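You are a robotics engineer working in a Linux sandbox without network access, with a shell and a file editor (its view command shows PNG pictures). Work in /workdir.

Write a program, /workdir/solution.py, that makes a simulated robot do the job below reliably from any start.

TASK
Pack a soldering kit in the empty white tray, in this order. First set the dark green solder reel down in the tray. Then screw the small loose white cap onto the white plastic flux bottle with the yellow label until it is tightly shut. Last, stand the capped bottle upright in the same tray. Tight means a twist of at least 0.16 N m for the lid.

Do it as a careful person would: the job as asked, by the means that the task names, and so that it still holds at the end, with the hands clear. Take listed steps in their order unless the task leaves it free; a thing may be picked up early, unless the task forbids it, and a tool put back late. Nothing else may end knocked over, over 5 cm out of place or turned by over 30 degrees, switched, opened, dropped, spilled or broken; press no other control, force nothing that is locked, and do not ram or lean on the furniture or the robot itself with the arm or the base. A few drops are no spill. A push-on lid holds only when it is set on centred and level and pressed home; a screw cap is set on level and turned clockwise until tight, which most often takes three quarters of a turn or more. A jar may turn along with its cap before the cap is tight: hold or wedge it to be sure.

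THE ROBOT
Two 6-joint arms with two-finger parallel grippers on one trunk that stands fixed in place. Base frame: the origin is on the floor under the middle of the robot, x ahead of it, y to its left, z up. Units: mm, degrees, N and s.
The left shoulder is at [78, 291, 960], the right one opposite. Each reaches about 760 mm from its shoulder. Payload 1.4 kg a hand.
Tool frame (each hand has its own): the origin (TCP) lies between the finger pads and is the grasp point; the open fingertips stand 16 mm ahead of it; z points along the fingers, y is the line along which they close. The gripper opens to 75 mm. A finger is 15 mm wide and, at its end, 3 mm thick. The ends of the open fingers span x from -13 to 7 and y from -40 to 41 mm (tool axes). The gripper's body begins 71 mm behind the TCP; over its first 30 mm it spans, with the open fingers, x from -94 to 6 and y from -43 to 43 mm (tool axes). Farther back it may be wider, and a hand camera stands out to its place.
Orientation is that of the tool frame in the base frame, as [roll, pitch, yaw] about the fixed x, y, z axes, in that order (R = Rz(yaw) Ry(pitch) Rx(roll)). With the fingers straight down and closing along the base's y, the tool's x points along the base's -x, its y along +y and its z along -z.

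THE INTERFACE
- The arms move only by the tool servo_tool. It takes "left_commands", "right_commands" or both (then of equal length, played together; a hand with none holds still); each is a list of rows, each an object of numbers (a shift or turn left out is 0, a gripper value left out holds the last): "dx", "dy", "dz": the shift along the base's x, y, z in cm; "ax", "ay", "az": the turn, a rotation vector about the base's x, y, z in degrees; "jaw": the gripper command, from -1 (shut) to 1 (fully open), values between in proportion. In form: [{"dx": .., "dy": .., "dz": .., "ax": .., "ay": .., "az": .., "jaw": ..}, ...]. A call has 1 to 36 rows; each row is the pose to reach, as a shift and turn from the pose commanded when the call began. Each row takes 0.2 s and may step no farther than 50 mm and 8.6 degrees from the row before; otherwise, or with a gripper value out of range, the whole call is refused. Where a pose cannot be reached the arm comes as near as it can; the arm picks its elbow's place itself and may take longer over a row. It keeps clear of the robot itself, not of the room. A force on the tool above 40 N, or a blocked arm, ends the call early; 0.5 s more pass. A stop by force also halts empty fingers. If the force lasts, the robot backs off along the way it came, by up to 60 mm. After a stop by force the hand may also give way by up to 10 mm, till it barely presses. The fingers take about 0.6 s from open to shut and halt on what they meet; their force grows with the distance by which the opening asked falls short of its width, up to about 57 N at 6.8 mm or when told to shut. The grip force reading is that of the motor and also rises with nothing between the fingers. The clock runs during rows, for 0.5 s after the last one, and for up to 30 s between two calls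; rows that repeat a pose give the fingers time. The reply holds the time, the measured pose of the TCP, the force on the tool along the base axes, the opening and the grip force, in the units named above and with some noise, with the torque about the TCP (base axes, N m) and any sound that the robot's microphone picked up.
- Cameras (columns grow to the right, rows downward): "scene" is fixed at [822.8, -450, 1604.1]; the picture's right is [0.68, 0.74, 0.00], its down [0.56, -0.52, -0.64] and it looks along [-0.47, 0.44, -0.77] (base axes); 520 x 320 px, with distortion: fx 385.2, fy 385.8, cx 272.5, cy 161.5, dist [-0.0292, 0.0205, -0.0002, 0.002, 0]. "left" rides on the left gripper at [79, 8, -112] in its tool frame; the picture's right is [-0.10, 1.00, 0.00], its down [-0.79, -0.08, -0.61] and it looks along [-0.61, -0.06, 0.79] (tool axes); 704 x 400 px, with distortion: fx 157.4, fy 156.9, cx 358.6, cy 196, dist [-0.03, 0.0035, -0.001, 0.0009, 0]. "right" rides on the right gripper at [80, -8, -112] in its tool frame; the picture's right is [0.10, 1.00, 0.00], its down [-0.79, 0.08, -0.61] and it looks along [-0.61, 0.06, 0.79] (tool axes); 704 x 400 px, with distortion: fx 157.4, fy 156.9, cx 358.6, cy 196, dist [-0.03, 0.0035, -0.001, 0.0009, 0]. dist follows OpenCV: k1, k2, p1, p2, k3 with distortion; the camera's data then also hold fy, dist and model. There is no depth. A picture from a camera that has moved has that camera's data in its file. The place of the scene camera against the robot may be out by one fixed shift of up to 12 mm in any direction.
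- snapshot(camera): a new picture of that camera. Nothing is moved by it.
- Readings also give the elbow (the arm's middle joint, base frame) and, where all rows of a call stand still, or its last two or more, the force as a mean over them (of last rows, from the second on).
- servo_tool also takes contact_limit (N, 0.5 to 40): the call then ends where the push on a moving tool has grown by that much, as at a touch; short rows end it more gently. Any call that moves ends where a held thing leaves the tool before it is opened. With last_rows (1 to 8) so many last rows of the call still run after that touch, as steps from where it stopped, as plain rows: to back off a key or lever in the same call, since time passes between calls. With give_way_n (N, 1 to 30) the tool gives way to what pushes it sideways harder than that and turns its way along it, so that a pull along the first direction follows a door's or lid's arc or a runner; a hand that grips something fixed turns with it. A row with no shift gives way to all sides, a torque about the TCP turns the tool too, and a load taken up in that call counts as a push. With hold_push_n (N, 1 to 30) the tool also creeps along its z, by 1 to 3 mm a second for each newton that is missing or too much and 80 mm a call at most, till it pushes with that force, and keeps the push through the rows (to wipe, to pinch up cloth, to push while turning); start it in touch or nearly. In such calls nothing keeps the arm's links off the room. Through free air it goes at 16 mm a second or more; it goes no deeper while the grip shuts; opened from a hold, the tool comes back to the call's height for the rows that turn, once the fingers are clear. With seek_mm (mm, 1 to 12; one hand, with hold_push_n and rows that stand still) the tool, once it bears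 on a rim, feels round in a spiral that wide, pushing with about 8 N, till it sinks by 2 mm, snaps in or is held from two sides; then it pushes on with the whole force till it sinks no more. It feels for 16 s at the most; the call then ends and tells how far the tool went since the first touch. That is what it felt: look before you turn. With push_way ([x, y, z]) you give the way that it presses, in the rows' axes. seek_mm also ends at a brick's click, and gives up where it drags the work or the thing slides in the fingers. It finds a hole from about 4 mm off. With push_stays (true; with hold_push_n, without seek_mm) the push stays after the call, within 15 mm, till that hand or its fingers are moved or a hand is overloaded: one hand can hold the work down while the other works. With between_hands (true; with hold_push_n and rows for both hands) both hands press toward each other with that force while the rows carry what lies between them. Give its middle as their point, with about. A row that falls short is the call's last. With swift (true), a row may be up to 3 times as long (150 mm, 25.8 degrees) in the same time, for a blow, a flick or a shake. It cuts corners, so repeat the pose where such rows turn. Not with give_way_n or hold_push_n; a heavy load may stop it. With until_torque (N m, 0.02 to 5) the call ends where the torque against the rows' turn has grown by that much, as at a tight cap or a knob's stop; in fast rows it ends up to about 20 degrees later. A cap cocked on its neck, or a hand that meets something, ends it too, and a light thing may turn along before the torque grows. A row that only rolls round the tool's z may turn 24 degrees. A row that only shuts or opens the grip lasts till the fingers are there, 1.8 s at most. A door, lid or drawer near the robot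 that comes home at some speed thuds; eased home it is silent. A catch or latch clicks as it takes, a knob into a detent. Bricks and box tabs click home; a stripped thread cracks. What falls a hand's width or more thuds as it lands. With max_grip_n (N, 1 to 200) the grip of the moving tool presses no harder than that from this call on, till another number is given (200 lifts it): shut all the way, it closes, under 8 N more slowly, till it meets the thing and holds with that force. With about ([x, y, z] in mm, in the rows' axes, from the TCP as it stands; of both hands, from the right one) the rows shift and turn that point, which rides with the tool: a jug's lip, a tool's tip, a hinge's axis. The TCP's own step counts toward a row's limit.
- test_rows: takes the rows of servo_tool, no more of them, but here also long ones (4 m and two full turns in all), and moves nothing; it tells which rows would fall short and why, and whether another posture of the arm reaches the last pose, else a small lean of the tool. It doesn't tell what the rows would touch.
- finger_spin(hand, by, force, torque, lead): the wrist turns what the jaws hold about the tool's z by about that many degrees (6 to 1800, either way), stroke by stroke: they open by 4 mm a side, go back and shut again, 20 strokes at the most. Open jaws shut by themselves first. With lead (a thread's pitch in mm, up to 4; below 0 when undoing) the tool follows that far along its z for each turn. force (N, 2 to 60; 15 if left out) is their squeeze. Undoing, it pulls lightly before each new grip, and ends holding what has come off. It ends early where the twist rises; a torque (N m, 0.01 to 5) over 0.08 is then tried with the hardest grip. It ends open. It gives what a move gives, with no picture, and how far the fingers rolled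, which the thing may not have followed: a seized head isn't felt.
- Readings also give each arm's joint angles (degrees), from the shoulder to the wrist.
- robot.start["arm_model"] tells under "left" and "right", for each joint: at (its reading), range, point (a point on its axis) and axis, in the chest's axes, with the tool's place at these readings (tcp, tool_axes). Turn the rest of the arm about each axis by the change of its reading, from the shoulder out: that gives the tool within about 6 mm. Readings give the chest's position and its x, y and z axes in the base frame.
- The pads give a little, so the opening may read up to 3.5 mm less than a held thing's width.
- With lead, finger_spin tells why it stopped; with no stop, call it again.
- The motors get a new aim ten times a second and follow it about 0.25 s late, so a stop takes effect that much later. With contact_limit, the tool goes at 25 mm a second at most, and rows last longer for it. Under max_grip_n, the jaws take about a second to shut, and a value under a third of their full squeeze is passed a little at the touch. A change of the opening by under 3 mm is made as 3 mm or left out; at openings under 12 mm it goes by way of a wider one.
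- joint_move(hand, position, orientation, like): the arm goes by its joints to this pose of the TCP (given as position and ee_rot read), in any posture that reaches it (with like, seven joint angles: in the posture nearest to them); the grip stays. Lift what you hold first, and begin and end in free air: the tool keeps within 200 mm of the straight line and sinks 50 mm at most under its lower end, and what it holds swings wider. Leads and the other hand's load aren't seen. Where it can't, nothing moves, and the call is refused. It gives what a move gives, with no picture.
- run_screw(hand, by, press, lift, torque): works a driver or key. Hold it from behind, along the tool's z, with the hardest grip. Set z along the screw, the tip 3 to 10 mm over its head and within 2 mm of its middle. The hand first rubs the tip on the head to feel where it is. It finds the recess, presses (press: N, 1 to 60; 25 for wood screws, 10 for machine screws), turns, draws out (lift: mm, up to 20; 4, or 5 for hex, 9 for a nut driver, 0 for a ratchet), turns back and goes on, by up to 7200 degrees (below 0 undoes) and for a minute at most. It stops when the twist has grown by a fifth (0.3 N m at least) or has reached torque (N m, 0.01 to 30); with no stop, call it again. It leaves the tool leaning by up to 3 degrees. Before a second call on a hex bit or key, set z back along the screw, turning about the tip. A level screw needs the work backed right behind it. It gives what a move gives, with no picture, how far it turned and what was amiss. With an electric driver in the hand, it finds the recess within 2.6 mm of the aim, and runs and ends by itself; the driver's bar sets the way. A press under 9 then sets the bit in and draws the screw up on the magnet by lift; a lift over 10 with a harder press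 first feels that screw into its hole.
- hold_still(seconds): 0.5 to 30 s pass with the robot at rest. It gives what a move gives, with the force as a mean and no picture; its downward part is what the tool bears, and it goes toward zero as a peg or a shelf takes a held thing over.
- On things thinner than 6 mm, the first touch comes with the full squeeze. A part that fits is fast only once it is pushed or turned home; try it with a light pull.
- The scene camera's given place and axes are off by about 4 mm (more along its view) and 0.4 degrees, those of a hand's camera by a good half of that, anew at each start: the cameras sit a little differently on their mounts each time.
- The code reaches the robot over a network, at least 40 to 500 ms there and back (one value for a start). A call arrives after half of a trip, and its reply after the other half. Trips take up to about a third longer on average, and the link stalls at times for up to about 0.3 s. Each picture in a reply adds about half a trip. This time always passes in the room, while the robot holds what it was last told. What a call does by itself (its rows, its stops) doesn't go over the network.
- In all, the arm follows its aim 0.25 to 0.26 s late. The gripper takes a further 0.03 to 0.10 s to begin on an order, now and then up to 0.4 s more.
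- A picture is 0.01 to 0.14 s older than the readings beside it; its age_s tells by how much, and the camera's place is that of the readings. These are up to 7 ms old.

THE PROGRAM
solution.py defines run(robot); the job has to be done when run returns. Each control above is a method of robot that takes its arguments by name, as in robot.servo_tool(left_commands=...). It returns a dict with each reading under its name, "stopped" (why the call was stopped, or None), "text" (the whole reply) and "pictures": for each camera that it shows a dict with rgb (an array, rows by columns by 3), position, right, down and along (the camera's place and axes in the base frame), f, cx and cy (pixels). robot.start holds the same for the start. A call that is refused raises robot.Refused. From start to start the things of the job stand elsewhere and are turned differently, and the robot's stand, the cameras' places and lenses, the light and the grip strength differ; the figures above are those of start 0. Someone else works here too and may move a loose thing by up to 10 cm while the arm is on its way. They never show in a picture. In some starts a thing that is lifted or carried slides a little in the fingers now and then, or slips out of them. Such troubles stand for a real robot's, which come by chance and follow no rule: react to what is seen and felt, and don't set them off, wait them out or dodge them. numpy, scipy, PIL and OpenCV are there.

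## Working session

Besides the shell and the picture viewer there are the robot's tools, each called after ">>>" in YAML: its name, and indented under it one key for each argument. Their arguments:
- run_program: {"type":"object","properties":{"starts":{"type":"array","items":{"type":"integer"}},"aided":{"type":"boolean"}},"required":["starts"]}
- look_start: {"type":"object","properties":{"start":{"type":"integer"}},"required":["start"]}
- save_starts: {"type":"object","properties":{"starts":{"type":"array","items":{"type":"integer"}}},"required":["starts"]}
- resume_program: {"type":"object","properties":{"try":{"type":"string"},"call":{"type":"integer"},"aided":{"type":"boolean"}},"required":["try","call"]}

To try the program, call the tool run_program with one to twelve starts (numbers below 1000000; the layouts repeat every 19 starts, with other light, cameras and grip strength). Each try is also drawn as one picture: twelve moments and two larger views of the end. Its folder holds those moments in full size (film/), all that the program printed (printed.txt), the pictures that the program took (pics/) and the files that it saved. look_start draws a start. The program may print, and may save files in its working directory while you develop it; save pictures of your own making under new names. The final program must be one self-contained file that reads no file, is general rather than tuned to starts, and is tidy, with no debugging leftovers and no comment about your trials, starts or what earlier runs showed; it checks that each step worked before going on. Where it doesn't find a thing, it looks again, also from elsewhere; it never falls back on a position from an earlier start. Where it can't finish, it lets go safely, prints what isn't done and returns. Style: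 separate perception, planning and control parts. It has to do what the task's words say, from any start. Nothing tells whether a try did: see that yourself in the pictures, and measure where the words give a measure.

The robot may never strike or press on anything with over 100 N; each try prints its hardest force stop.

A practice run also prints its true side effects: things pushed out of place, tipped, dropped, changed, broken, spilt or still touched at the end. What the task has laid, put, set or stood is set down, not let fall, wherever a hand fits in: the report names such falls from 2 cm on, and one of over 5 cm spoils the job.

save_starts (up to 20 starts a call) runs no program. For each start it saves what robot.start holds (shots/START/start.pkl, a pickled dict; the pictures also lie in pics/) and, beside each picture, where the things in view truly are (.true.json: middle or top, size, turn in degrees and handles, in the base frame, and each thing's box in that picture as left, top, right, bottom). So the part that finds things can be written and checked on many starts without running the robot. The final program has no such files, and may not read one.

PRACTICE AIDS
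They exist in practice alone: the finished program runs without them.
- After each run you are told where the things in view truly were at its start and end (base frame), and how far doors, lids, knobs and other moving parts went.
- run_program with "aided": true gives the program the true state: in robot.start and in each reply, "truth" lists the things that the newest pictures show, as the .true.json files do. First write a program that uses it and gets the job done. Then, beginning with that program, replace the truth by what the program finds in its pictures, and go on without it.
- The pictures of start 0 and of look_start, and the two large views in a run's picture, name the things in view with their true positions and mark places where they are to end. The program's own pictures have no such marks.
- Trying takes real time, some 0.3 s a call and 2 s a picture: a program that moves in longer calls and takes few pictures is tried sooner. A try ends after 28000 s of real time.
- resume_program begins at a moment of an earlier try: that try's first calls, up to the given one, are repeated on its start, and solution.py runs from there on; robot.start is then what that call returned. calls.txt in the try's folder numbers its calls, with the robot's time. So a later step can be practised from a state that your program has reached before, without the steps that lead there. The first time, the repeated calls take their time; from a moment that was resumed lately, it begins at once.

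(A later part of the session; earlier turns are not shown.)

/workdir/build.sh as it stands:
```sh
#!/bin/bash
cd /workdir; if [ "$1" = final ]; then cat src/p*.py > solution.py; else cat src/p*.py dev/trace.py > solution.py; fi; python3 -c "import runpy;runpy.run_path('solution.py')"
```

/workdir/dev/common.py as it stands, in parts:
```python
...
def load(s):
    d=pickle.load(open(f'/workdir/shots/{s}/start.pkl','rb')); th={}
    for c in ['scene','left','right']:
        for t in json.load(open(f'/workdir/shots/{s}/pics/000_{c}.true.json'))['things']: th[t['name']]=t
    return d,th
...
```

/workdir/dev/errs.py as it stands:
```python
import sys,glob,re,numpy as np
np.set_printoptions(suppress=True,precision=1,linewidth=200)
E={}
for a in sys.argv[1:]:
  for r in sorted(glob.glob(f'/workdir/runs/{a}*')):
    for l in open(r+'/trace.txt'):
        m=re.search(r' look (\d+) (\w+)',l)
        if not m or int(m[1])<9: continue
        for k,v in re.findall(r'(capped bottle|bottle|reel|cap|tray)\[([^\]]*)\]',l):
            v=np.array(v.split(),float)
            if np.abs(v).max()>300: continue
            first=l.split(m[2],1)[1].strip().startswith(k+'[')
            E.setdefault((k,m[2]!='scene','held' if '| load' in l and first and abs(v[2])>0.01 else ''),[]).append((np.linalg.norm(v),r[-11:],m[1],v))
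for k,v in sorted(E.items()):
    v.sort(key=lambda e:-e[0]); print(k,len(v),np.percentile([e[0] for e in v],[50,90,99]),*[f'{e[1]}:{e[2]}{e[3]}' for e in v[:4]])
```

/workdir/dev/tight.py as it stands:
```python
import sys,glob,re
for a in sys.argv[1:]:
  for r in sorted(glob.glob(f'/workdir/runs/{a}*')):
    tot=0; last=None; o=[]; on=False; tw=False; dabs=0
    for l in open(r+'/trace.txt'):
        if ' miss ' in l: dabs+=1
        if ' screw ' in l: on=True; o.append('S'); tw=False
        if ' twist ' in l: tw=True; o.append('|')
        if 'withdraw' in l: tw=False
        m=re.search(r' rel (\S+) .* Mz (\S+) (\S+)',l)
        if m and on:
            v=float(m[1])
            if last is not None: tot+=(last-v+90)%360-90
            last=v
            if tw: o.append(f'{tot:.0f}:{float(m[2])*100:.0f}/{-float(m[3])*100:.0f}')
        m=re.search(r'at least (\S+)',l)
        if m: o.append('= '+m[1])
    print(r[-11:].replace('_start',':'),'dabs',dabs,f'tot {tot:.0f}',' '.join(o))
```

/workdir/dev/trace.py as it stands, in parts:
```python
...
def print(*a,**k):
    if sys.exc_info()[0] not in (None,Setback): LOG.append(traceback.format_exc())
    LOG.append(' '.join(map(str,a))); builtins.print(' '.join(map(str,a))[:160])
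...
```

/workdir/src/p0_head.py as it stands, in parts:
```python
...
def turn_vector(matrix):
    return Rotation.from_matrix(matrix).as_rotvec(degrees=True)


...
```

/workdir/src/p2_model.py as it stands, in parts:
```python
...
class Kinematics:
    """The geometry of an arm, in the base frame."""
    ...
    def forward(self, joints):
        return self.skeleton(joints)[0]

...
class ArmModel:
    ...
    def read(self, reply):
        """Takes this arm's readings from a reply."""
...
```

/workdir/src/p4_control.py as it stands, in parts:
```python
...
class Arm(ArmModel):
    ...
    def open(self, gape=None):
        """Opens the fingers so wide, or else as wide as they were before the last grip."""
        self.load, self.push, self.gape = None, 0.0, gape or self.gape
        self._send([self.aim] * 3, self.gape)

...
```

```bash
cd /workdir && grep -c "out of reach" runs/0{28,29,30,31,32,33,35,36}*/trace.txt | grep -v ':0' ; python3 - <<'E'
exec(open('/workdir/dev/off.py').read())
st=pickle.load(open('runs/037_start3/start.pkl','rb')); K=Kinematics(st,'right'); print(K.limits)
for m in pickle.load(open('runs/037_start3/moves.pkl','rb')):
    if 27<=m['n']<=33: print(m['n'],len(m['aims']),'aim',m['aims'][-1],'read',m['j1'])
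import os
rows=[]
for run in sorted(glob.glob('/workdir/runs/03[12356]*')):
    if not os.path.exists(run+'/start.pkl'): continue
    st=pickle.load(open(run+'/start.pkl','rb')); Ks={s:Kinematics(st,s) for s in('left','right')}
    for m in pickle.load(open(run+'/moves.pkl','rb')):
        K=Ks[m['side']]; sl=np.minimum(m['aims']-K.limits[0],K.limits[1]-m['aims']).min(0)
        rows.append((sl.min(),int(sl.argmin()),run[-11:],m['n'],m['side'],m['load'],m['aims'][:,2].min(),np.abs(m['aims'][-1]-m['j1']).max()))
rows.sort(key=lambda r:r[0]); seen=set()
for r in rows:
    if r[2] not in seen and len(seen)<10: seen.add(r[2]); print(f'{r[0]:.1f} joint {r[1]}',*r[2:6],f'elbow {r[6]:.0f} lag {r[7]:.1f}')
print('least elbow',sorted({round(r[6]) for r in rows})[:5])
E
```

```text
runs/028_start30/trace.txt:4
[[-148.  -88.    2.  -88.    2. -118.]
 [ 173.  118.  175.   88.  178.  118.]]
27 3 aim [  0.86  29.33 122.5  -20.2   88.68   0.56] read [  0.98  30.98 123.18 -17.88  88.91   0.64]
29 3 aim [  0.86  23.45 120.55 -12.49  88.68   0.56] read [  0.92  25.11 121.71 -10.94  89.01   0.73]
30 7 aim [ 12.31  28.75 115.87 -13.51  89.54   1.36] read [ 12.43  29.12 116.9  -11.44  89.82   1.49]
31 3 aim [ 12.31  28.75 115.87 -13.51  89.54   1.36] read [ 12.36  29.35 117.2  -10.58  89.73   1.48]
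32 3 aim [-17.81  -0.07  99.33  81.91  89.16 -17.87] read [-17.91   0.25  99.31  81.86  88.88 -18.11]
33 1 aim [-17.81  -0.07  99.33  81.91  89.16 -17.87] read [-17.91   0.25  99.31  81.86  88.88 -18.11]
1.1 joint 3 031_start45 127 left capped bottle elbow 38 lag 4.5
1.1 joint 3 032_start64 129 left capped bottle elbow 38 lag 1.5
1.9 joint 3 036_start89 106 left capped bottle elbow 38 lag 2.5
2.1 joint 3 031_start47 146 left capped bottle elbow 45 lag 4.1
2.2 joint 3 031_start51 101 left capped bottle elbow 39 lag 0.5
2.2 joint 3 036_start88 151 left capped bottle elbow 51 lag 0.7
2.8 joint 3 032_start49 100 left capped bottle elbow 37 lag 1.4
3.0 joint 3 033_start65 171 left None elbow 45 lag 0.7
3.1 joint 3 036_start94 37 left None elbow 97 lag 0.7
3.1 joint 3 035_start88 120 left capped bottle elbow 52 lag 3.0
least elbow [37, 38, 39, 40, 41]
```

```bash
cd /workdir && grep -h "out of reach" runs/0[12]*/trace.txt runs/03*/trace.txt | grep '! call' | cut -c1-250 | tail -8; grep -l "out of reach" runs/0[123]*/printed.txt | tr '\n' ' '; python3 - <<'E'
exec(open('/workdir/dev/off.py').read())
import os
rows=[]
for run in sorted(glob.glob('/workdir/runs/03[123567]*')):
    if not os.path.exists(run+'/start.pkl'): continue
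    st=pickle.load(open(run+'/start.pkl','rb')); Ks={s:Kinematics(st,s) for s in('left','right')}
    for m in pickle.load(open(run+'/moves.pkl','rb')):
        if np.abs(m['aims']-m['a0']).max()<1e-6:
            K=Ks[m['side']]; a=K.forward(m['a0'])
            rows.append((round(max(np.linalg.norm(turn_vector(K.forward(m[j]).axes@a.axes.T)) for j in('j0','j1')),1),run[-11:],m['n'],m['a0'][3].round()))
rows.sort(reverse=True); print(len(rows),rows[:10])
E
```

```text
 243.5         ! call 117 ["right hand out of reach, approached as far as the arm can: row 10 (row 10: the arm would meet the robot's body; short by 6.0 mm and 1.0 degrees)"]
 328.7         ! call 150 ["right hand out of reach, approached as far as the arm can: row 10 (row 10: the arm would meet the robot's body; short by 6.0 mm and 1.0 degrees)"]
 420.6         ! call 187 ["right hand out of reach, approached as far as the arm can: row 10 (row 10: the arm would meet the robot's body; short by 9.0 mm and 1.0 degrees)"]
 543.9         ! call 243 ["right hand out of reach, approached as far as the arm can: row 10 (row 10: the arm would meet the robot's body; short by 9.0 mm and 1.0 degrees)"]
 667.5         ! call 299 ["right hand out of reach, approached as far as the arm can: row 9 (row 9: the arm would meet the robot's body; short by 9.0 mm and 1.0 degrees)"]
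 185.2         ! call 106 ['right hand out of reach, approached as far as the arm can: row 5 (row 5: the arm would meet the other arm; short by 12.0 mm and 2.0 degrees)']
 262.5         ! call 143 ['right hand out of reach, approached as far as the arm can: row 5 (row 5: the arm would meet the other arm; short by 17.0 mm and 3.0 degrees)']
  54.9       ! call 31 ["right hand out of reach, approached as far as the arm can: row 1 (row 1: the arm can't take that pose from this posture; short by 0.0 mm and 3.0 degrees)"]
runs/026_start15/printed.txt runs/026_start7/printed.txt runs/028_start30/printed.txt runs/037_start3/printed.txt 1160 [(np.float64(4.9), '/037_start3', 31, np.float64(-14.0)), (np.float64(4.4), '037_start11', 31, np.float64(-12.0)), (np.float64(3.9), '/037_start7', 31, np.float64(-24.0)), (np.float64(3.8), '/037_start5', 31, np.float64(-6.0)), (np.float64(3.4), '/037_start1', 30, np.float64(-23.0)), (np.float64(3.3), '/037_start2', 30, np.float64(-16.0)), (np.float64(2.5), '033_start72', 79, np.float64(37.0)), (np.float64(2.4), '031_start47', 97, np.float64(68.0)), (np.float64(2.3), '037_start11', 36, np.float64(-12.0)), (np.float64(2.3), '032_start54', 106, np.float64(-69.0))]
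```

```bash
cd /workdir && ./build.sh
```

```text
(no output)
```

>>> run_program:
  starts: [1001,2002,3003,4004,5005,6006,7007,8008,9009,10010,11011,12012]
  aided: true

```text
start 1001: the program ran to its end; ended at 287 s after 154 calls; force stops 0; side effects: none; picture: runs/038_start1001/film.png
truly, at the start (base frame, mm): solder reel middle [387.0, -293.0, 772.0], turned 91.0 degrees; parts tray middle [420.0, -118.0, 765.0], turned -58.0 degrees; flux bottle middle [480.0, 130.0, 814.0], turned 147.0 degrees; lid middle [394.0, 170.0, 758.0], turned -90.0 degrees; calibration plate middle [619.0, -5.0, 757.0], turned -86.0 degrees; power board middle [669.0, 132.0, 781.0], turned -90.0 degrees; power board middle [669.0, 205.0, 781.0], turned -92.0 degrees; board tray middle [669.0, 205.0, 761.0], turned -90.0 degrees; plug-in relay middle [687.0, 195.0, 771.0], turned -92.0 degrees; power board middle [669.0, 278.0, 781.0], turned -89.0 degrees
truly, at the end (base frame, mm): solder reel middle [377.0, -145.0, 776.0], turned 175.0 degrees; parts tray middle [420.0, -118.0, 765.0], turned -58.0 degrees; flux bottle middle [462.0, -112.0, 818.0], turned 118.0 degrees; lid middle [462.0, -112.0, 877.0], turned -25.0 degrees; tester hood middle [673.0, -315.0, 837.0], turned to -0.0 degrees (shut 0.0, open 92.0); inspect button middle [672.0, 390.0, 808.0], slid to -0.0 (shut 0.0, open 3.0); test button middle [655.0, -460.0, 794.0], slid to -0.0 (shut 0.0, open 3.0); read code button middle [672.0, 455.0, 808.0], slid to -0.0 (shut 0.0, open 3.0)
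truly, parts that move: inspect button slides from 0 (shut) to 3 (open) mm: -0 at the start, -0 to -0 on the way, -0 at the end; read code button slides from 0 (shut) to 3 (open) mm: -0 at the start, -0 to -0 on the way, -0 at the end; calibrate button slides from 0 (shut) to 3 (open) mm: -0 at the start, -0 to -0 on the way, -0 at the end; blue bar lamp switch turns from -35 (shut) to 35 (open) degrees: 35 at the start, 35 to 35 on the way, 35 at the end; tester hood turns from 0 (shut) to 92 (open) degrees: -0 at the start, -0 to -0 on the way, -0 at the end; tool drawer slides from 0 (shut) to 380 (open) mm: 0 at the start, 0 to 0 on the way, 0 at the end; test button slides from 0 (shut) to 3 (open) mm: -0 at the start, -0 to -0 on the way, -0 at the end; spares drawer slides from 0 (shut) to 380 (open) mm: 0 at the start, 0 to 0 on the way, 0 at the end
The cap is tight: both hands felt at least 0.40 N m.
The kit is packed.

start 2002: the program ran to its end; ended at 354 s after 172 calls; force stops 0; side effects: none; picture: runs/038_start2002/film.png
truly, at the start (base frame, mm): solder reel middle [359.0, -295.0, 772.0], turned 176.0 degrees; parts tray middle [394.0, -55.0, 765.0], turned 0.0 degrees; flux bottle middle [488.0, 184.0, 814.0], turned -68.0 degrees; lid middle [416.0, 220.0, 758.0], turned -90.0 degrees; power board middle [691.0, 255.0, 781.0], turned -92.0 degrees; power board middle [691.0, 182.0, 781.0], turned -90.0 degrees; calibration plate middle [641.0, 45.0, 757.0], turned -86.0 degrees; power board middle [691.0, 328.0, 781.0], turned -89.0 degrees; board tray middle [691.0, 255.0, 761.0], turned -90.0 degrees; plug-in relay middle [709.0, 244.0, 771.0], turned -92.0 degrees; inspect button middle [672.0, 440.0, 808.0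], slid to -0.0 (shut 0.0, open 3.0)
truly, at the end (base frame, mm): solder reel middle [393.0, -108.0, 776.0], turned -115.0 degrees; parts tray middle [394.0, -55.0, 765.0], turned 0.0 degrees; flux bottle middle [399.0, -16.0, 818.0], turned -102.0 degrees; lid middle [399.0, -16.0, 877.0], turned -55.0 degrees; test button middle [655.0, -410.0, 794.0], slid to -0.0 (shut 0.0, open 3.0); inspect button middle [672.0, 440.0, 808.0], slid to -0.0 (shut 0.0, open 3.0); tester hood middle [673.0, -265.0, 837.0], turned to -0.0 degrees (shut 0.0, open 92.0)
truly, parts that move: inspect button slides from 0 (shut) to 3 (open) mm: -0 at the start, -0 to -0 on the way, -0 at the end; read code button slides from 0 (shut) to 3 (open) mm: -0 at the start, -0 to -0 on the way, -0 at the end; calibrate button slides from 0 (shut) to 3 (open) mm: -0 at the start, -0 to -0 on the way, -0 at the end; tester hood turns from 0 (shut) to 92 (open) degrees: -0 at the start, -0 to -0 on the way, -0 at the end; test button slides from 0 (shut) to 3 (open) mm: -0 at the start, -0 to -0 on the way, -0 at the end; tool drawer slides from 0 (shut) to 380 (open) mm: 0 at the start, 0 to 0 on the way, 0 at the end; spares drawer slides from 0 (shut) to 380 (open) mm: 0 at the start, 0 to 0 on the way, 0 at the end; stock cupboard door turns from 0 (shut) to 110 (open) degrees: 0 at the start, 0 to 0 on the way, 0 at the end
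The cap is tight: both hands felt at least 0.31 N m.
The kit is packed.

start 3003: the program ran to its end; ended at 309 s after 145 calls; force stops 0; side effects: none; picture: runs/038_start3003/film.png
truly, at the start (base frame, mm): solder reel middle [414.0, -371.0, 772.0], turned -179.0 degrees; parts tray middle [503.0, -118.0, 765.0], turned 132.0 degrees; flux bottle middle [400.0, 160.0, 814.0], turned 100.0 degrees; lid middle [490.0, 172.0, 758.0], turned -90.0 degrees
truly, at the end (base frame, mm): solder reel middle [463.0, -150.0, 776.0], turned -139.0 degrees; parts tray middle [503.0, -118.0, 765.0], turned 131.0 degrees; flux bottle middle [545.0, -104.0, 818.0], turned 90.0 degrees; lid middle [545.0, -104.0, 877.0], turned 92.0 degrees
truly, parts that move: inspect button slides from 0 (shut) to 3 (open) mm: -0 at the start, -0 to -0 on the way, -0 at the end; read code button slides from 0 (shut) to 3 (open) mm: -0 at the start, -0 to -0 on the way, -0 at the end; tester hood turns from 0 (shut) to 92 (open) degrees: -0 at the start, -0 to -0 on the way, -0 at the end; test button slides from 0 (shut) to 3 (open) mm: -0 at the start, -0 to -0 on the way, -0 at the end; tool drawer slides from 0 (shut) to 380 (open) mm: 0 at the start, 0 to 0 on the way, 0 at the end; spares drawer slides from 0 (shut) to 380 (open) mm: 0 at the start, 0 to 0 on the way, 0 at the end; calibrate button slides from 0 (shut) to 3 (open) mm: -0 at the start, -0 to -0 on the way, -0 at the end
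The cap is tight: both hands felt at least 0.44 N m.
The kit is packed.

start 4004: the program ran to its end; ended at 258 s after 144 calls; force stops 0; side effects: none; picture: runs/038_start4004/film.png
truly, at the start (base frame, mm): solder reel middle [578.0, -311.0, 772.0], turned -159.0 degrees; parts tray middle [500.0, -67.0, 765.0], turned 123.0 degrees; flux bottle middle [477.0, 151.0, 814.0], turned -34.0 degrees; lid middle [519.0, 220.0, 758.0], turned -90.0 degrees
truly, at the end (base frame, mm): solder reel middle [455.0, -96.0, 776.0], turned -130.0 degrees; parts tray middle [500.0, -67.0, 765.0], turned 123.0 degrees; flux bottle middle [535.0, -48.0, 818.0], turned -59.0 degrees; lid middle [535.0, -48.0, 877.0], turned 31.0 degrees
truly, parts that move: inspect button slides from 0 (shut) to 3 (open) mm: -0 at the start, -0 to -0 on the way, -0 at the end; read code button slides from 0 (shut) to 3 (open) mm: -0 at the start, -0 to -0 on the way, -0 at the end; tester hood turns from 0 (shut) to 92 (open) degrees: -0 at the start, -0 to -0 on the way, -0 at the end; test button slides from 0 (shut) to 3 (open) mm: -0 at the start, -0 to -0 on the way, -0 at the end; tool drawer slides from 0 (shut) to 380 (open) mm: 0 at the start, 0 to 0 on the way, 0 at the end; spares drawer slides from 0 (shut) to 380 (open) mm: 0 at the start, 0 to 0 on the way, 0 at the end; calibrate button slides from 0 (shut) to 3 (open) mm: -0 at the start, -0 to -0 on the way, -0 at the end
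The cap is tight: both hands felt at least 0.59 N m.
The kit is packed.

start 5005: the program ran to its end; ended at 295 s after 147 calls; force stops 0; side effects: none; picture: runs/038_start5005/film.png
truly, at the start (base frame, mm): solder reel middle [434.0, -451.0, 772.0], turned -53.0 degrees; parts tray middle [550.0, -182.0, 765.0], turned 173.0 degrees; flux bottle middle [428.0, 43.0, 814.0], turned -112.0 degrees; lid middle [490.0, 167.0, 758.0], turned -90.0 degrees
truly, at the end (base frame, mm): solder reel middle [541.0, -228.0, 776.0], turned -63.0 degrees; parts tray middle [550.0, -182.0, 765.0], turned 173.0 degrees; flux bottle middle [569.0, -143.0, 818.0], turned -123.0 degrees; lid middle [569.0, -143.0, 877.0], turned 52.0 degrees
truly, parts that move: inspect button slides from 0 (shut) to 3 (open) mm: -0 at the start, -0 to -0 on the way, -0 at the end; read code button slides from 0 (shut) to 3 (open) mm: -0 at the start, -0 to -0 on the way, -0 at the end; tester hood turns from 0 (shut) to 92 (open) degrees: -0 at the start, -0 to -0 on the way, -0 at the end; test button slides from 0 (shut) to 3 (open) mm: -0 at the start, -0 to -0 on the way, -0 at the end; tool drawer slides from 0 (shut) to 380 (open) mm: 0 at the start, 0 to 0 on the way, 0 at the end; spares drawer slides from 0 (shut) to 380 (open) mm: 0 at the start, 0 to 0 on the way, 0 at the end
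The cap is tight: both hands felt at least 0.48 N m.
The kit is packed.

start 6006: the program ran to its end; ended at 298 s after 144 calls; force stops 0; side effects: none; picture: runs/038_start6006/film.png
truly, at the start (base frame, mm): solder reel middle [503.0, -334.0, 772.0], turned -51.0 degrees; parts tray middle [509.0, -69.0, 765.0], turned -87.0 degrees; flux bottle middle [491.0, 200.0, 814.0], turned 155.0 degrees; lid middle [468.0, 270.0, 758.0], turned -90.0 degrees
truly, at the end (base frame, mm): solder reel middle [456.0, -71.0, 776.0], turned -39.0 degrees; parts tray middle [509.0, -69.0, 765.0], turned -87.0 degrees; flux bottle middle [550.0, -52.0, 818.0], turned 110.0 degrees; lid middle [550.0, -52.0, 877.0], turned -30.0 degrees
truly, parts that move: tester hood turns from 0 (shut) to 92 (open) degrees: -0 at the start, -0 to -0 on the way, -0 at the end; test button slides from 0 (shut) to 3 (open) mm: -0 at the start, -0 to -0 on the way, -0 at the end; tool drawer slides from 0 (shut) to 380 (open) mm: 0 at the start, 0 to 0 on the way, 0 at the end; spares drawer slides from 0 (shut) to 380 (open) mm: 0 at the start, 0 to 0 on the way, 0 at the end; stock cupboard door turns from 0 (shut) to 110 (open) degrees: 0 at the start, 0 to 0 on the way, 0 at the end; inspect button slides from 0 (shut) to 3 (open) mm: -0 at the start, -0 to -0 on the way, -0 at the end
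The cap is tight: both hands felt at least 0.47 N m.
The kit is packed.

start 7007: the program ran to its end; ended at 281 s after 166 calls; force stops 0; side effects: none; picture: runs/038_start7007/film.png
truly, at the start (base frame, mm): solder reel middle [384.0, -204.0, 772.0], turned 51.0 degrees; parts tray middle [430.0, -38.0, 765.0], turned 86.0 degrees; flux bottle middle [402.0, 142.0, 814.0], turned 150.0 degrees; lid middle [415.0, 270.0, 758.0], turned -90.0 degrees; calibration plate middle [640.0, 95.0, 757.0], turned -86.0 degrees; test button middle [655.0, -360.0, 794.0], slid to -0.0 (shut 0.0, open 3.0)
truly, at the end (base frame, mm): solder reel middle [468.0, -47.0, 776.0], turned 87.0 degrees; parts tray middle [430.0, -38.0, 765.0], turned 86.0 degrees; flux bottle middle [380.0, -34.0, 818.0], turned 122.0 degrees; lid middle [380.0, -34.0, 877.0], turned -42.0 degrees; test button middle [655.0, -360.0, 794.0], slid to -0.0 (shut 0.0, open 3.0)
truly, parts that move: test button slides from 0 (shut) to 3 (open) mm: -0 at the start, -0 to -0 on the way, -0 at the end; inspect button slides from 0 (shut) to 3 (open) mm: -0 at the start, -0 to -0 on the way, -0 at the end; read code button slides from 0 (shut) to 3 (open) mm: -0 at the start, -0 to -0 on the way, -0 at the end; tester hood turns from 0 (shut) to 92 (open) degrees: -0 at the start, -0 to -0 on the way, -0 at the end; tool drawer slides from 0 (shut) to 380 (open) mm: 0 at the start, 0 to 0 on the way, 0 at the end; spares drawer slides from 0 (shut) to 380 (open) mm: 0 at the start, 0 to 0 on the way, 0 at the end; calibrate button slides from 0 (shut) to 3 (open) mm: -0 at the start, -0 to -0 on the way, -0 at the end
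The cap is tight: both hands felt at least 0.33 N m.
The kit is packed.

start 8008: the program ran to its end; ended at 340 s after 196 calls; force stops 0; side effects: none; picture: runs/038_start8008/film.png
truly, at the start (base frame, mm): solder reel middle [675.0, -319.0, 772.0], turned 104.0 degrees; parts tray middle [521.0, -131.0, 765.0], turned -142.0 degrees; flux bottle middle [489.0, 124.0, 814.0], turned 175.0 degrees; lid middle [570.0, 270.0, 758.0], turned -90.0 degrees
truly, at the end (base frame, mm): solder reel middle [548.0, -168.0, 776.0], turned 124.0 degrees; parts tray middle [521.0, -131.0, 765.0], turned -142.0 degrees; flux bottle middle [480.0, -102.0, 818.0], turned 147.0 degrees; lid middle [480.0, -102.0, 877.0], turned 40.0 degrees
truly, parts that move: tester hood turns from 0 (shut) to 92 (open) degrees: -0 at the start, -0 to -0 on the way, -0 at the end; test button slides from 0 (shut) to 3 (open) mm: -0 at the start, -0 to -0 on the way, -0 at the end; tool drawer slides from 0 (shut) to 380 (open) mm: 0 at the start, 0 to 0 on the way, 0 at the end; spares drawer slides from 0 (shut) to 380 (open) mm: 0 at the start, 0 to 0 on the way, 0 at the end; inspect button slides from 0 (shut) to 3 (open) mm: -0 at the start, -0 to -0 on the way, -0 at the end; read code button slides from 0 (shut) to 3 (open) mm: -0 at the start, -0 to -0 on the way, -0 at the end; calibrate button slides from 0 (shut) to 3 (open) mm: -0 at the start, -0 to -0 on the way, -0 at the end; stock cupboard door turns from 0 (shut) to 110 (open) degrees: 0 at the start, 0 to 0 on the way, 0 at the end
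While trying to set the reel down in the tray: the reel is no longer where it was.
The cap is tight: both hands felt at least 0.42 N m.
The kit is packed.

start 9009: the program ran to its end; ended at 329 s after 168 calls; force stops 0; side effects: none; picture: runs/038_start9009/film.png
truly, at the start (base frame, mm): solder reel middle [508.0, -288.0, 772.0], turned -156.0 degrees; parts tray middle [549.0, -96.0, 765.0], turned 161.0 degrees; flux bottle middle [500.0, 151.0, 814.0], turned -88.0 degrees; lid middle [432.0, 270.0, 758.0], turned -90.0 degrees; calibration plate middle [657.0, 95.0, 757.0], turned -86.0 degrees
truly, at the end (base frame, mm): solder reel middle [533.0, -146.0, 776.0], turned -99.0 degrees; parts tray middle [549.0, -96.0, 765.0], turned 161.0 degrees; flux bottle middle [563.0, -58.0, 818.0], turned -111.0 degrees
truly, parts that move: inspect button slides from 0 (shut) to 3 (open) mm: -0 at the start, -0 to -0 on the way, -0 at the end; tester hood turns from 0 (shut) to 92 (open) degrees: -0 at the start, -0 to -0 on the way, -0 at the end; test button slides from 0 (shut) to 3 (open) mm: -0 at the start, -0 to -0 on the way, -0 at the end; tool drawer slides from 0 (shut) to 380 (open) mm: 0 at the start, 0 to 0 on the way, 0 at the end; spares drawer slides from 0 (shut) to 380 (open) mm: 0 at the start, 0 to 0 on the way, 0 at the end; read code button slides from 0 (shut) to 3 (open) mm: -0 at the start, -0 to -0 on the way, -0 at the end; stock cupboard door turns from 0 (shut) to 110 (open) degrees: 0 at the start, 0 to 0 on the way, 0 at the end
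The cap is tight: both hands felt at least 0.36 N m.
The kit is packed.

start 10010: the program ran to its end; ended at 274 s after 147 calls; force stops 0; side effects: none; picture: runs/038_start10010/film.png
truly, at the start (base frame, mm): solder reel middle [407.0, -318.0, 772.0], turned 102.0 degrees; parts tray middle [512.0, -88.0, 765.0], turned 176.0 degrees; flux bottle middle [415.0, 81.0, 814.0], turned -135.0 degrees; lid middle [456.0, 220.0, 758.0], turned -90.0 degrees
truly, at the end (base frame, mm): solder reel middle [506.0, -139.0, 776.0], turned 144.0 degrees; parts tray middle [512.0, -88.0, 765.0], turned 176.0 degrees; flux bottle middle [514.0, -46.0, 818.0], turned -148.0 degrees; lid middle [514.0, -46.0, 877.0], turned 51.0 degrees
truly, parts that move: inspect button slides from 0 (shut) to 3 (open) mm: -0 at the start, -0 to -0 on the way, -0 at the end; read code button slides from 0 (shut) to 3 (open) mm: -0 at the start, -0 to -0 on the way, -0 at the end; tester hood turns from 0 (shut) to 92 (open) degrees: -0 at the start, -0 to -0 on the way, -0 at the end; test button slides from 0 (shut) to 3 (open) mm: -0 at the start, -0 to -0 on the way, -0 at the end; tool drawer slides from 0 (shut) to 380 (open) mm: 0 at the start, 0 to 0 on the way, 0 at the end; spares drawer slides from 0 (shut) to 380 (open) mm: 0 at the start, 0 to 0 on the way, 0 at the end; calibrate button slides from 0 (shut) to 3 (open) mm: -0 at the start, -0 to -0 on the way, -0 at the end; stock cupboard door turns from 0 (shut) to 110 (open) degrees: 0 at the start, 0 to 0 on the way, 0 at the end
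The cap is tight: both hands felt at least 0.43 N m.
The kit is packed.

start 11011: the program ran to its end; ended at 258 s after 145 calls; force stops 0; side effects: none; picture: runs/038_start11011/film.png
truly, at the start (base frame, mm): solder reel middle [525.0, -397.0, 772.0], turned -44.0 degrees; parts tray middle [524.0, -86.0, 765.0], turned 169.0 degrees; flux bottle middle [398.0, 141.0, 814.0], turned 144.0 degrees; lid middle [490.0, 214.0, 758.0], turned -90.0 degrees
truly, at the end (base frame, mm): solder reel middle [516.0, -138.0, 776.0], turned -13.0 degrees; parts tray middle [524.0, -86.0, 765.0], turned 169.0 degrees; flux bottle middle [519.0, -43.0, 818.0], turned 127.0 degrees; lid middle [519.0, -43.0, 877.0], turned 53.0 degrees
truly, parts that move: inspect button slides from 0 (shut) to 3 (open) mm: -0 at the start, -0 to -0 on the way, -0 at the end; read code button slides from 0 (shut) to 3 (open) mm: -0 at the start, -0 to -0 on the way, -0 at the end; tester hood turns from 0 (shut) to 92 (open) degrees: -0 at the start, -0 to -0 on the way, -0 at the end; test button slides from 0 (shut) to 3 (open) mm: -0 at the start, -0 to -0 on the way, -0 at the end; tool drawer slides from 0 (shut) to 380 (open) mm: 0 at the start, 0 to 0 on the way, 0 at the end; belt speed dial turns from -90 (shut) to 90 (open) degrees: 0 at the start, 0 to 0 on the way, 0 at the end; spares drawer slides from 0 (shut) to 380 (open) mm: 0 at the start, 0 to 0 on the way, 0 at the end
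The cap is tight: both hands felt at least 0.52 N m.
The kit is packed.

start 12012: the program ran to its end; ended at 263 s after 153 calls; force stops 0; side effects: none; picture: runs/038_start12012/film.png
truly, at the start (base frame, mm): solder reel middle [535.0, -391.0, 772.0], turned 174.0 degrees; parts tray middle [546.0, -30.0, 765.0], turned -13.0 degrees; flux bottle middle [474.0, 150.0, 814.0], turned -133.0 degrees; lid middle [540.0, 239.0, 758.0], turned -90.0 degrees
truly, at the end (base frame, mm): solder reel middle [531.0, -79.0, 776.0], turned -162.0 degrees; parts tray middle [546.0, -30.0, 765.0], turned -13.0 degrees; flux bottle middle [541.0, 12.0, 818.0], turned -172.0 degrees
truly, parts that move: tester hood turns from 0 (shut) to 92 (open) degrees: -0 at the start, -0 to -0 on the way, -0 at the end; test button slides from 0 (shut) to 3 (open) mm: -0 at the start, -0 to -0 on the way, -0 at the end; tool drawer slides from 0 (shut) to 380 (open) mm: 0 at the start, 0 to 0 on the way, 0 at the end; spares drawer slides from 0 (shut) to 380 (open) mm: 0 at the start, 0 to 0 on the way, 0 at the end; inspect button slides from 0 (shut) to 3 (open) mm: -0 at the start, -0 to -0 on the way, -0 at the end; read code button slides from 0 (shut) to 3 (open) mm: -0 at the start, -0 to -0 on the way, -0 at the end; calibrate button slides from 0 (shut) to 3 (open) mm: -0 at the start, -0 to -0 on the way, -0 at the end
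The cap is tight: both hands felt at least 0.44 N m.
The kit is packed.
```

```bash
cd /workdir && python3 dev/tight.py 038 | cut -c1-32 | paste - - -; sed -n '/pack reel/,/no longer/p' runs/038_start8008/trace.txt | head -12 | cut -c1-150; python3 dev/errs.py 038 | cut -c1-95
```

```text
8:1001 dabs 3 tot 270 S S | 239:	:10010 dabs 1 tot 271 S S | 241:	:11011 dabs 0 tot 270 S S | 241:
:12012 dabs 1 tot 269 S S | 239:	8:2002 dabs 0 tot 269 S S | 240:	8:3003 dabs 1 tot 271 S S | 241:
8:4004 dabs 0 tot 270 S S | 240:	8:5005 dabs 2 tot 270 S S | 240:	8:6006 dabs 2 tot 270 S S | 240:
8:7007 dabs 1 tot 270 S S | 241:	8:8008 dabs 0 tot 269 S S | 239:	8:9009 dabs 1 tot 270 S S | 242:
  24.7  pack reel [12]
  24.7   transfer reel  [12]
  24.7    take reel  [12]
  26.6     travel right [ 676.9 -321.   824. ] [13]
  33.3         * call 14 solder reel [604.0, -346.0, 772.0] tilt 0 yaw 104.0
  33.3     look 9 right 
While trying to set the reel down in the tray: the reel is no longer where it was.
  46.5  pack reel [22]
  46.5   transfer reel  [22]
  46.5    take reel  [22]
  48.2     travel right [ 605.7 -347.2  824. ] [23]
  53.4     look 12 right reel[ 2.  -1.8  0. ] 
('bottle', False, '') 2 [1.9 1.9 1.9] 8_start8008:10[1.9 0.4 0. ] 8_start8008:11[1.9 0.4 0. ]
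('bottle', True, '') 155 [1.6 2.9 3.9] 8_start6006:26[ 1.2 -3.9  0. ] 8_start5005:24[ 0.4 -4.  
('bottle', True, 'held') 10 [1.9 3.  3.1] 8_start8008:27[-0.8 -1.6  2.6] 8_start9009:22[-0.5  2
('cap', False, '') 2 [1.8 1.8 1.8] 8_start8008:10[ 1.8 -0.   0. ] 8_start8008:11[ 1.8 -0.   0. 
('cap', True, '') 77 [2.  3.4 4.1] 8_start8008:23[ 4.2 -1.1  0. ] 8_start8008:24[ 4.  -0.7  0. 
('cap', True, 'held') 64 [2.3 3.3 5. ] 8_start6006:27[ 0.8 -4.   2.9] 8_start6006:26[ 0.7 -4.5 
('capped bottle', False, '') 24 [1.9 3.2 4.4] 8_start5005:41[ 3.1 -3.2  0. ] 8_start5005:42[ 2.
('capped bottle', True, '') 74 [1.9 3.1 4.4] 8_start5005:40[ 3.8 -3.7  0. ] _start12012:32[ 1.5
('capped bottle', True, 'held') 47 [3.2 5.6 7.2] 8_start6006:41[ 1.9 -6.9  3.2] 8_start6006:40[
('reel', False, '') 24 [2.6 4.3 5.2] 8_start5005:41[ 1.9 -4.9  0. ] 8_start5005:42[ 1.8 -4.8  0
('reel', True, '') 203 [3.1 5.1 6.4] 8_start5005:23[ 2.7 -6.1  0. ] 8_start5005:18[-0.4 -6.6  0
('reel', True, 'held') 47 [4.6 6.6 8.2] 8_start7007:16[6.5 5.9 0.7] 8_start2002:14[0.9 7.5 0.7]
('tray', False, '') 44 [1.9 3.  4. ] 8_start8008:57[ 2.  -3.5  0. ] 8_start8008:58[ 2.  -3.5  0
('tray', True, '') 234 [2.1 3.7 4.4] _start11011:15[ 5.2 -3.4  0. ] _start11011:16[ 3.4 -3.7  0
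```

```bash
cd /workdir && ./build.sh final && cp solution.py old/final_v2.py && md5sum solution.py && wc -l solution.py && awk 'length > 120' solution.py | wc -l; grep -nE 'truth|pickle|DEV|trial|debug|TODO' solution.py; grep -n 'print(' solution.py; grep -n '#' solution.py | grep -v '# [=-]' | cut -c1-150 | sed 's/.*# /# /' | paste -sd'|' | cut -c1-2500
```

```text
c75cb1aac4931c58b9e975a0fd110876  solution.py
1858 solution.py
0
1783:                print(f"The cap is tight: both hands felt at least {torque:.2f} N m.")
1849:                    print(f"While trying to {name}: {trouble}.")
1858:    print("Not done: " + "; ".join(undone) + "." if undone else "The kit is packed.")
# The workplace and the parts of the kit|# the part of the bench that the arms can serve|# other equipment stands beyond this x, up to this height|# the robot's shoulder beam reaches up to this x and height|# by how much its foot stands in from its rim|# Round shapes, as (radius, height over the foot).|# height of the cap's foot on the bottle, midway along the thread|# how far the fingertips stand ahead of the TCP|# (tilt of the hand, height of the TCP over the foot), best first|# Perception|# covariance of its place|# share of the visible outline that lies on edges of the picture|# share of the outline that is in sight|# only their green sets its flanges off the mat|# Where the arms, the cameras and the things truly are|# the readings list a seventh joint that doesn't move|# of the elbow; a straighter arm is unsteady|# keeps the elbow up|# the pose is read more finely|# how well each thing has been seen where it is taken to be|# the tray's corners look like it|# from close by, its rim is easily taken for its foot|# up close, the picture knows better than the arm's model|# Planning|# a screwing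 stroke, as headings of the left hand from its arm's own|# the tightening stroke, as headings from that of the holding hand|# the grip on the capped bottle by its cap|# the cap over the bottle's mouth, when it is lined up|# raised so far, the bottle has room for both hands|# the holding hand's grip on the bottle's body|# its way in: so far back from the bottle, so far up|# as points with a thickness around them|# Control|# how far each joint trails its command, roughly|# N m per radian|# The task|# none of these may leave a thing hanging in the hand|# x, y, z, heading, tilt|# the fingers around the cap|# presses the cap into the thread and keeps the bottle from turning along|# N m that both hands have to feel; well over the 0.16 asked for, as the readings are rough|# between the fingers it may be hard to make out
```

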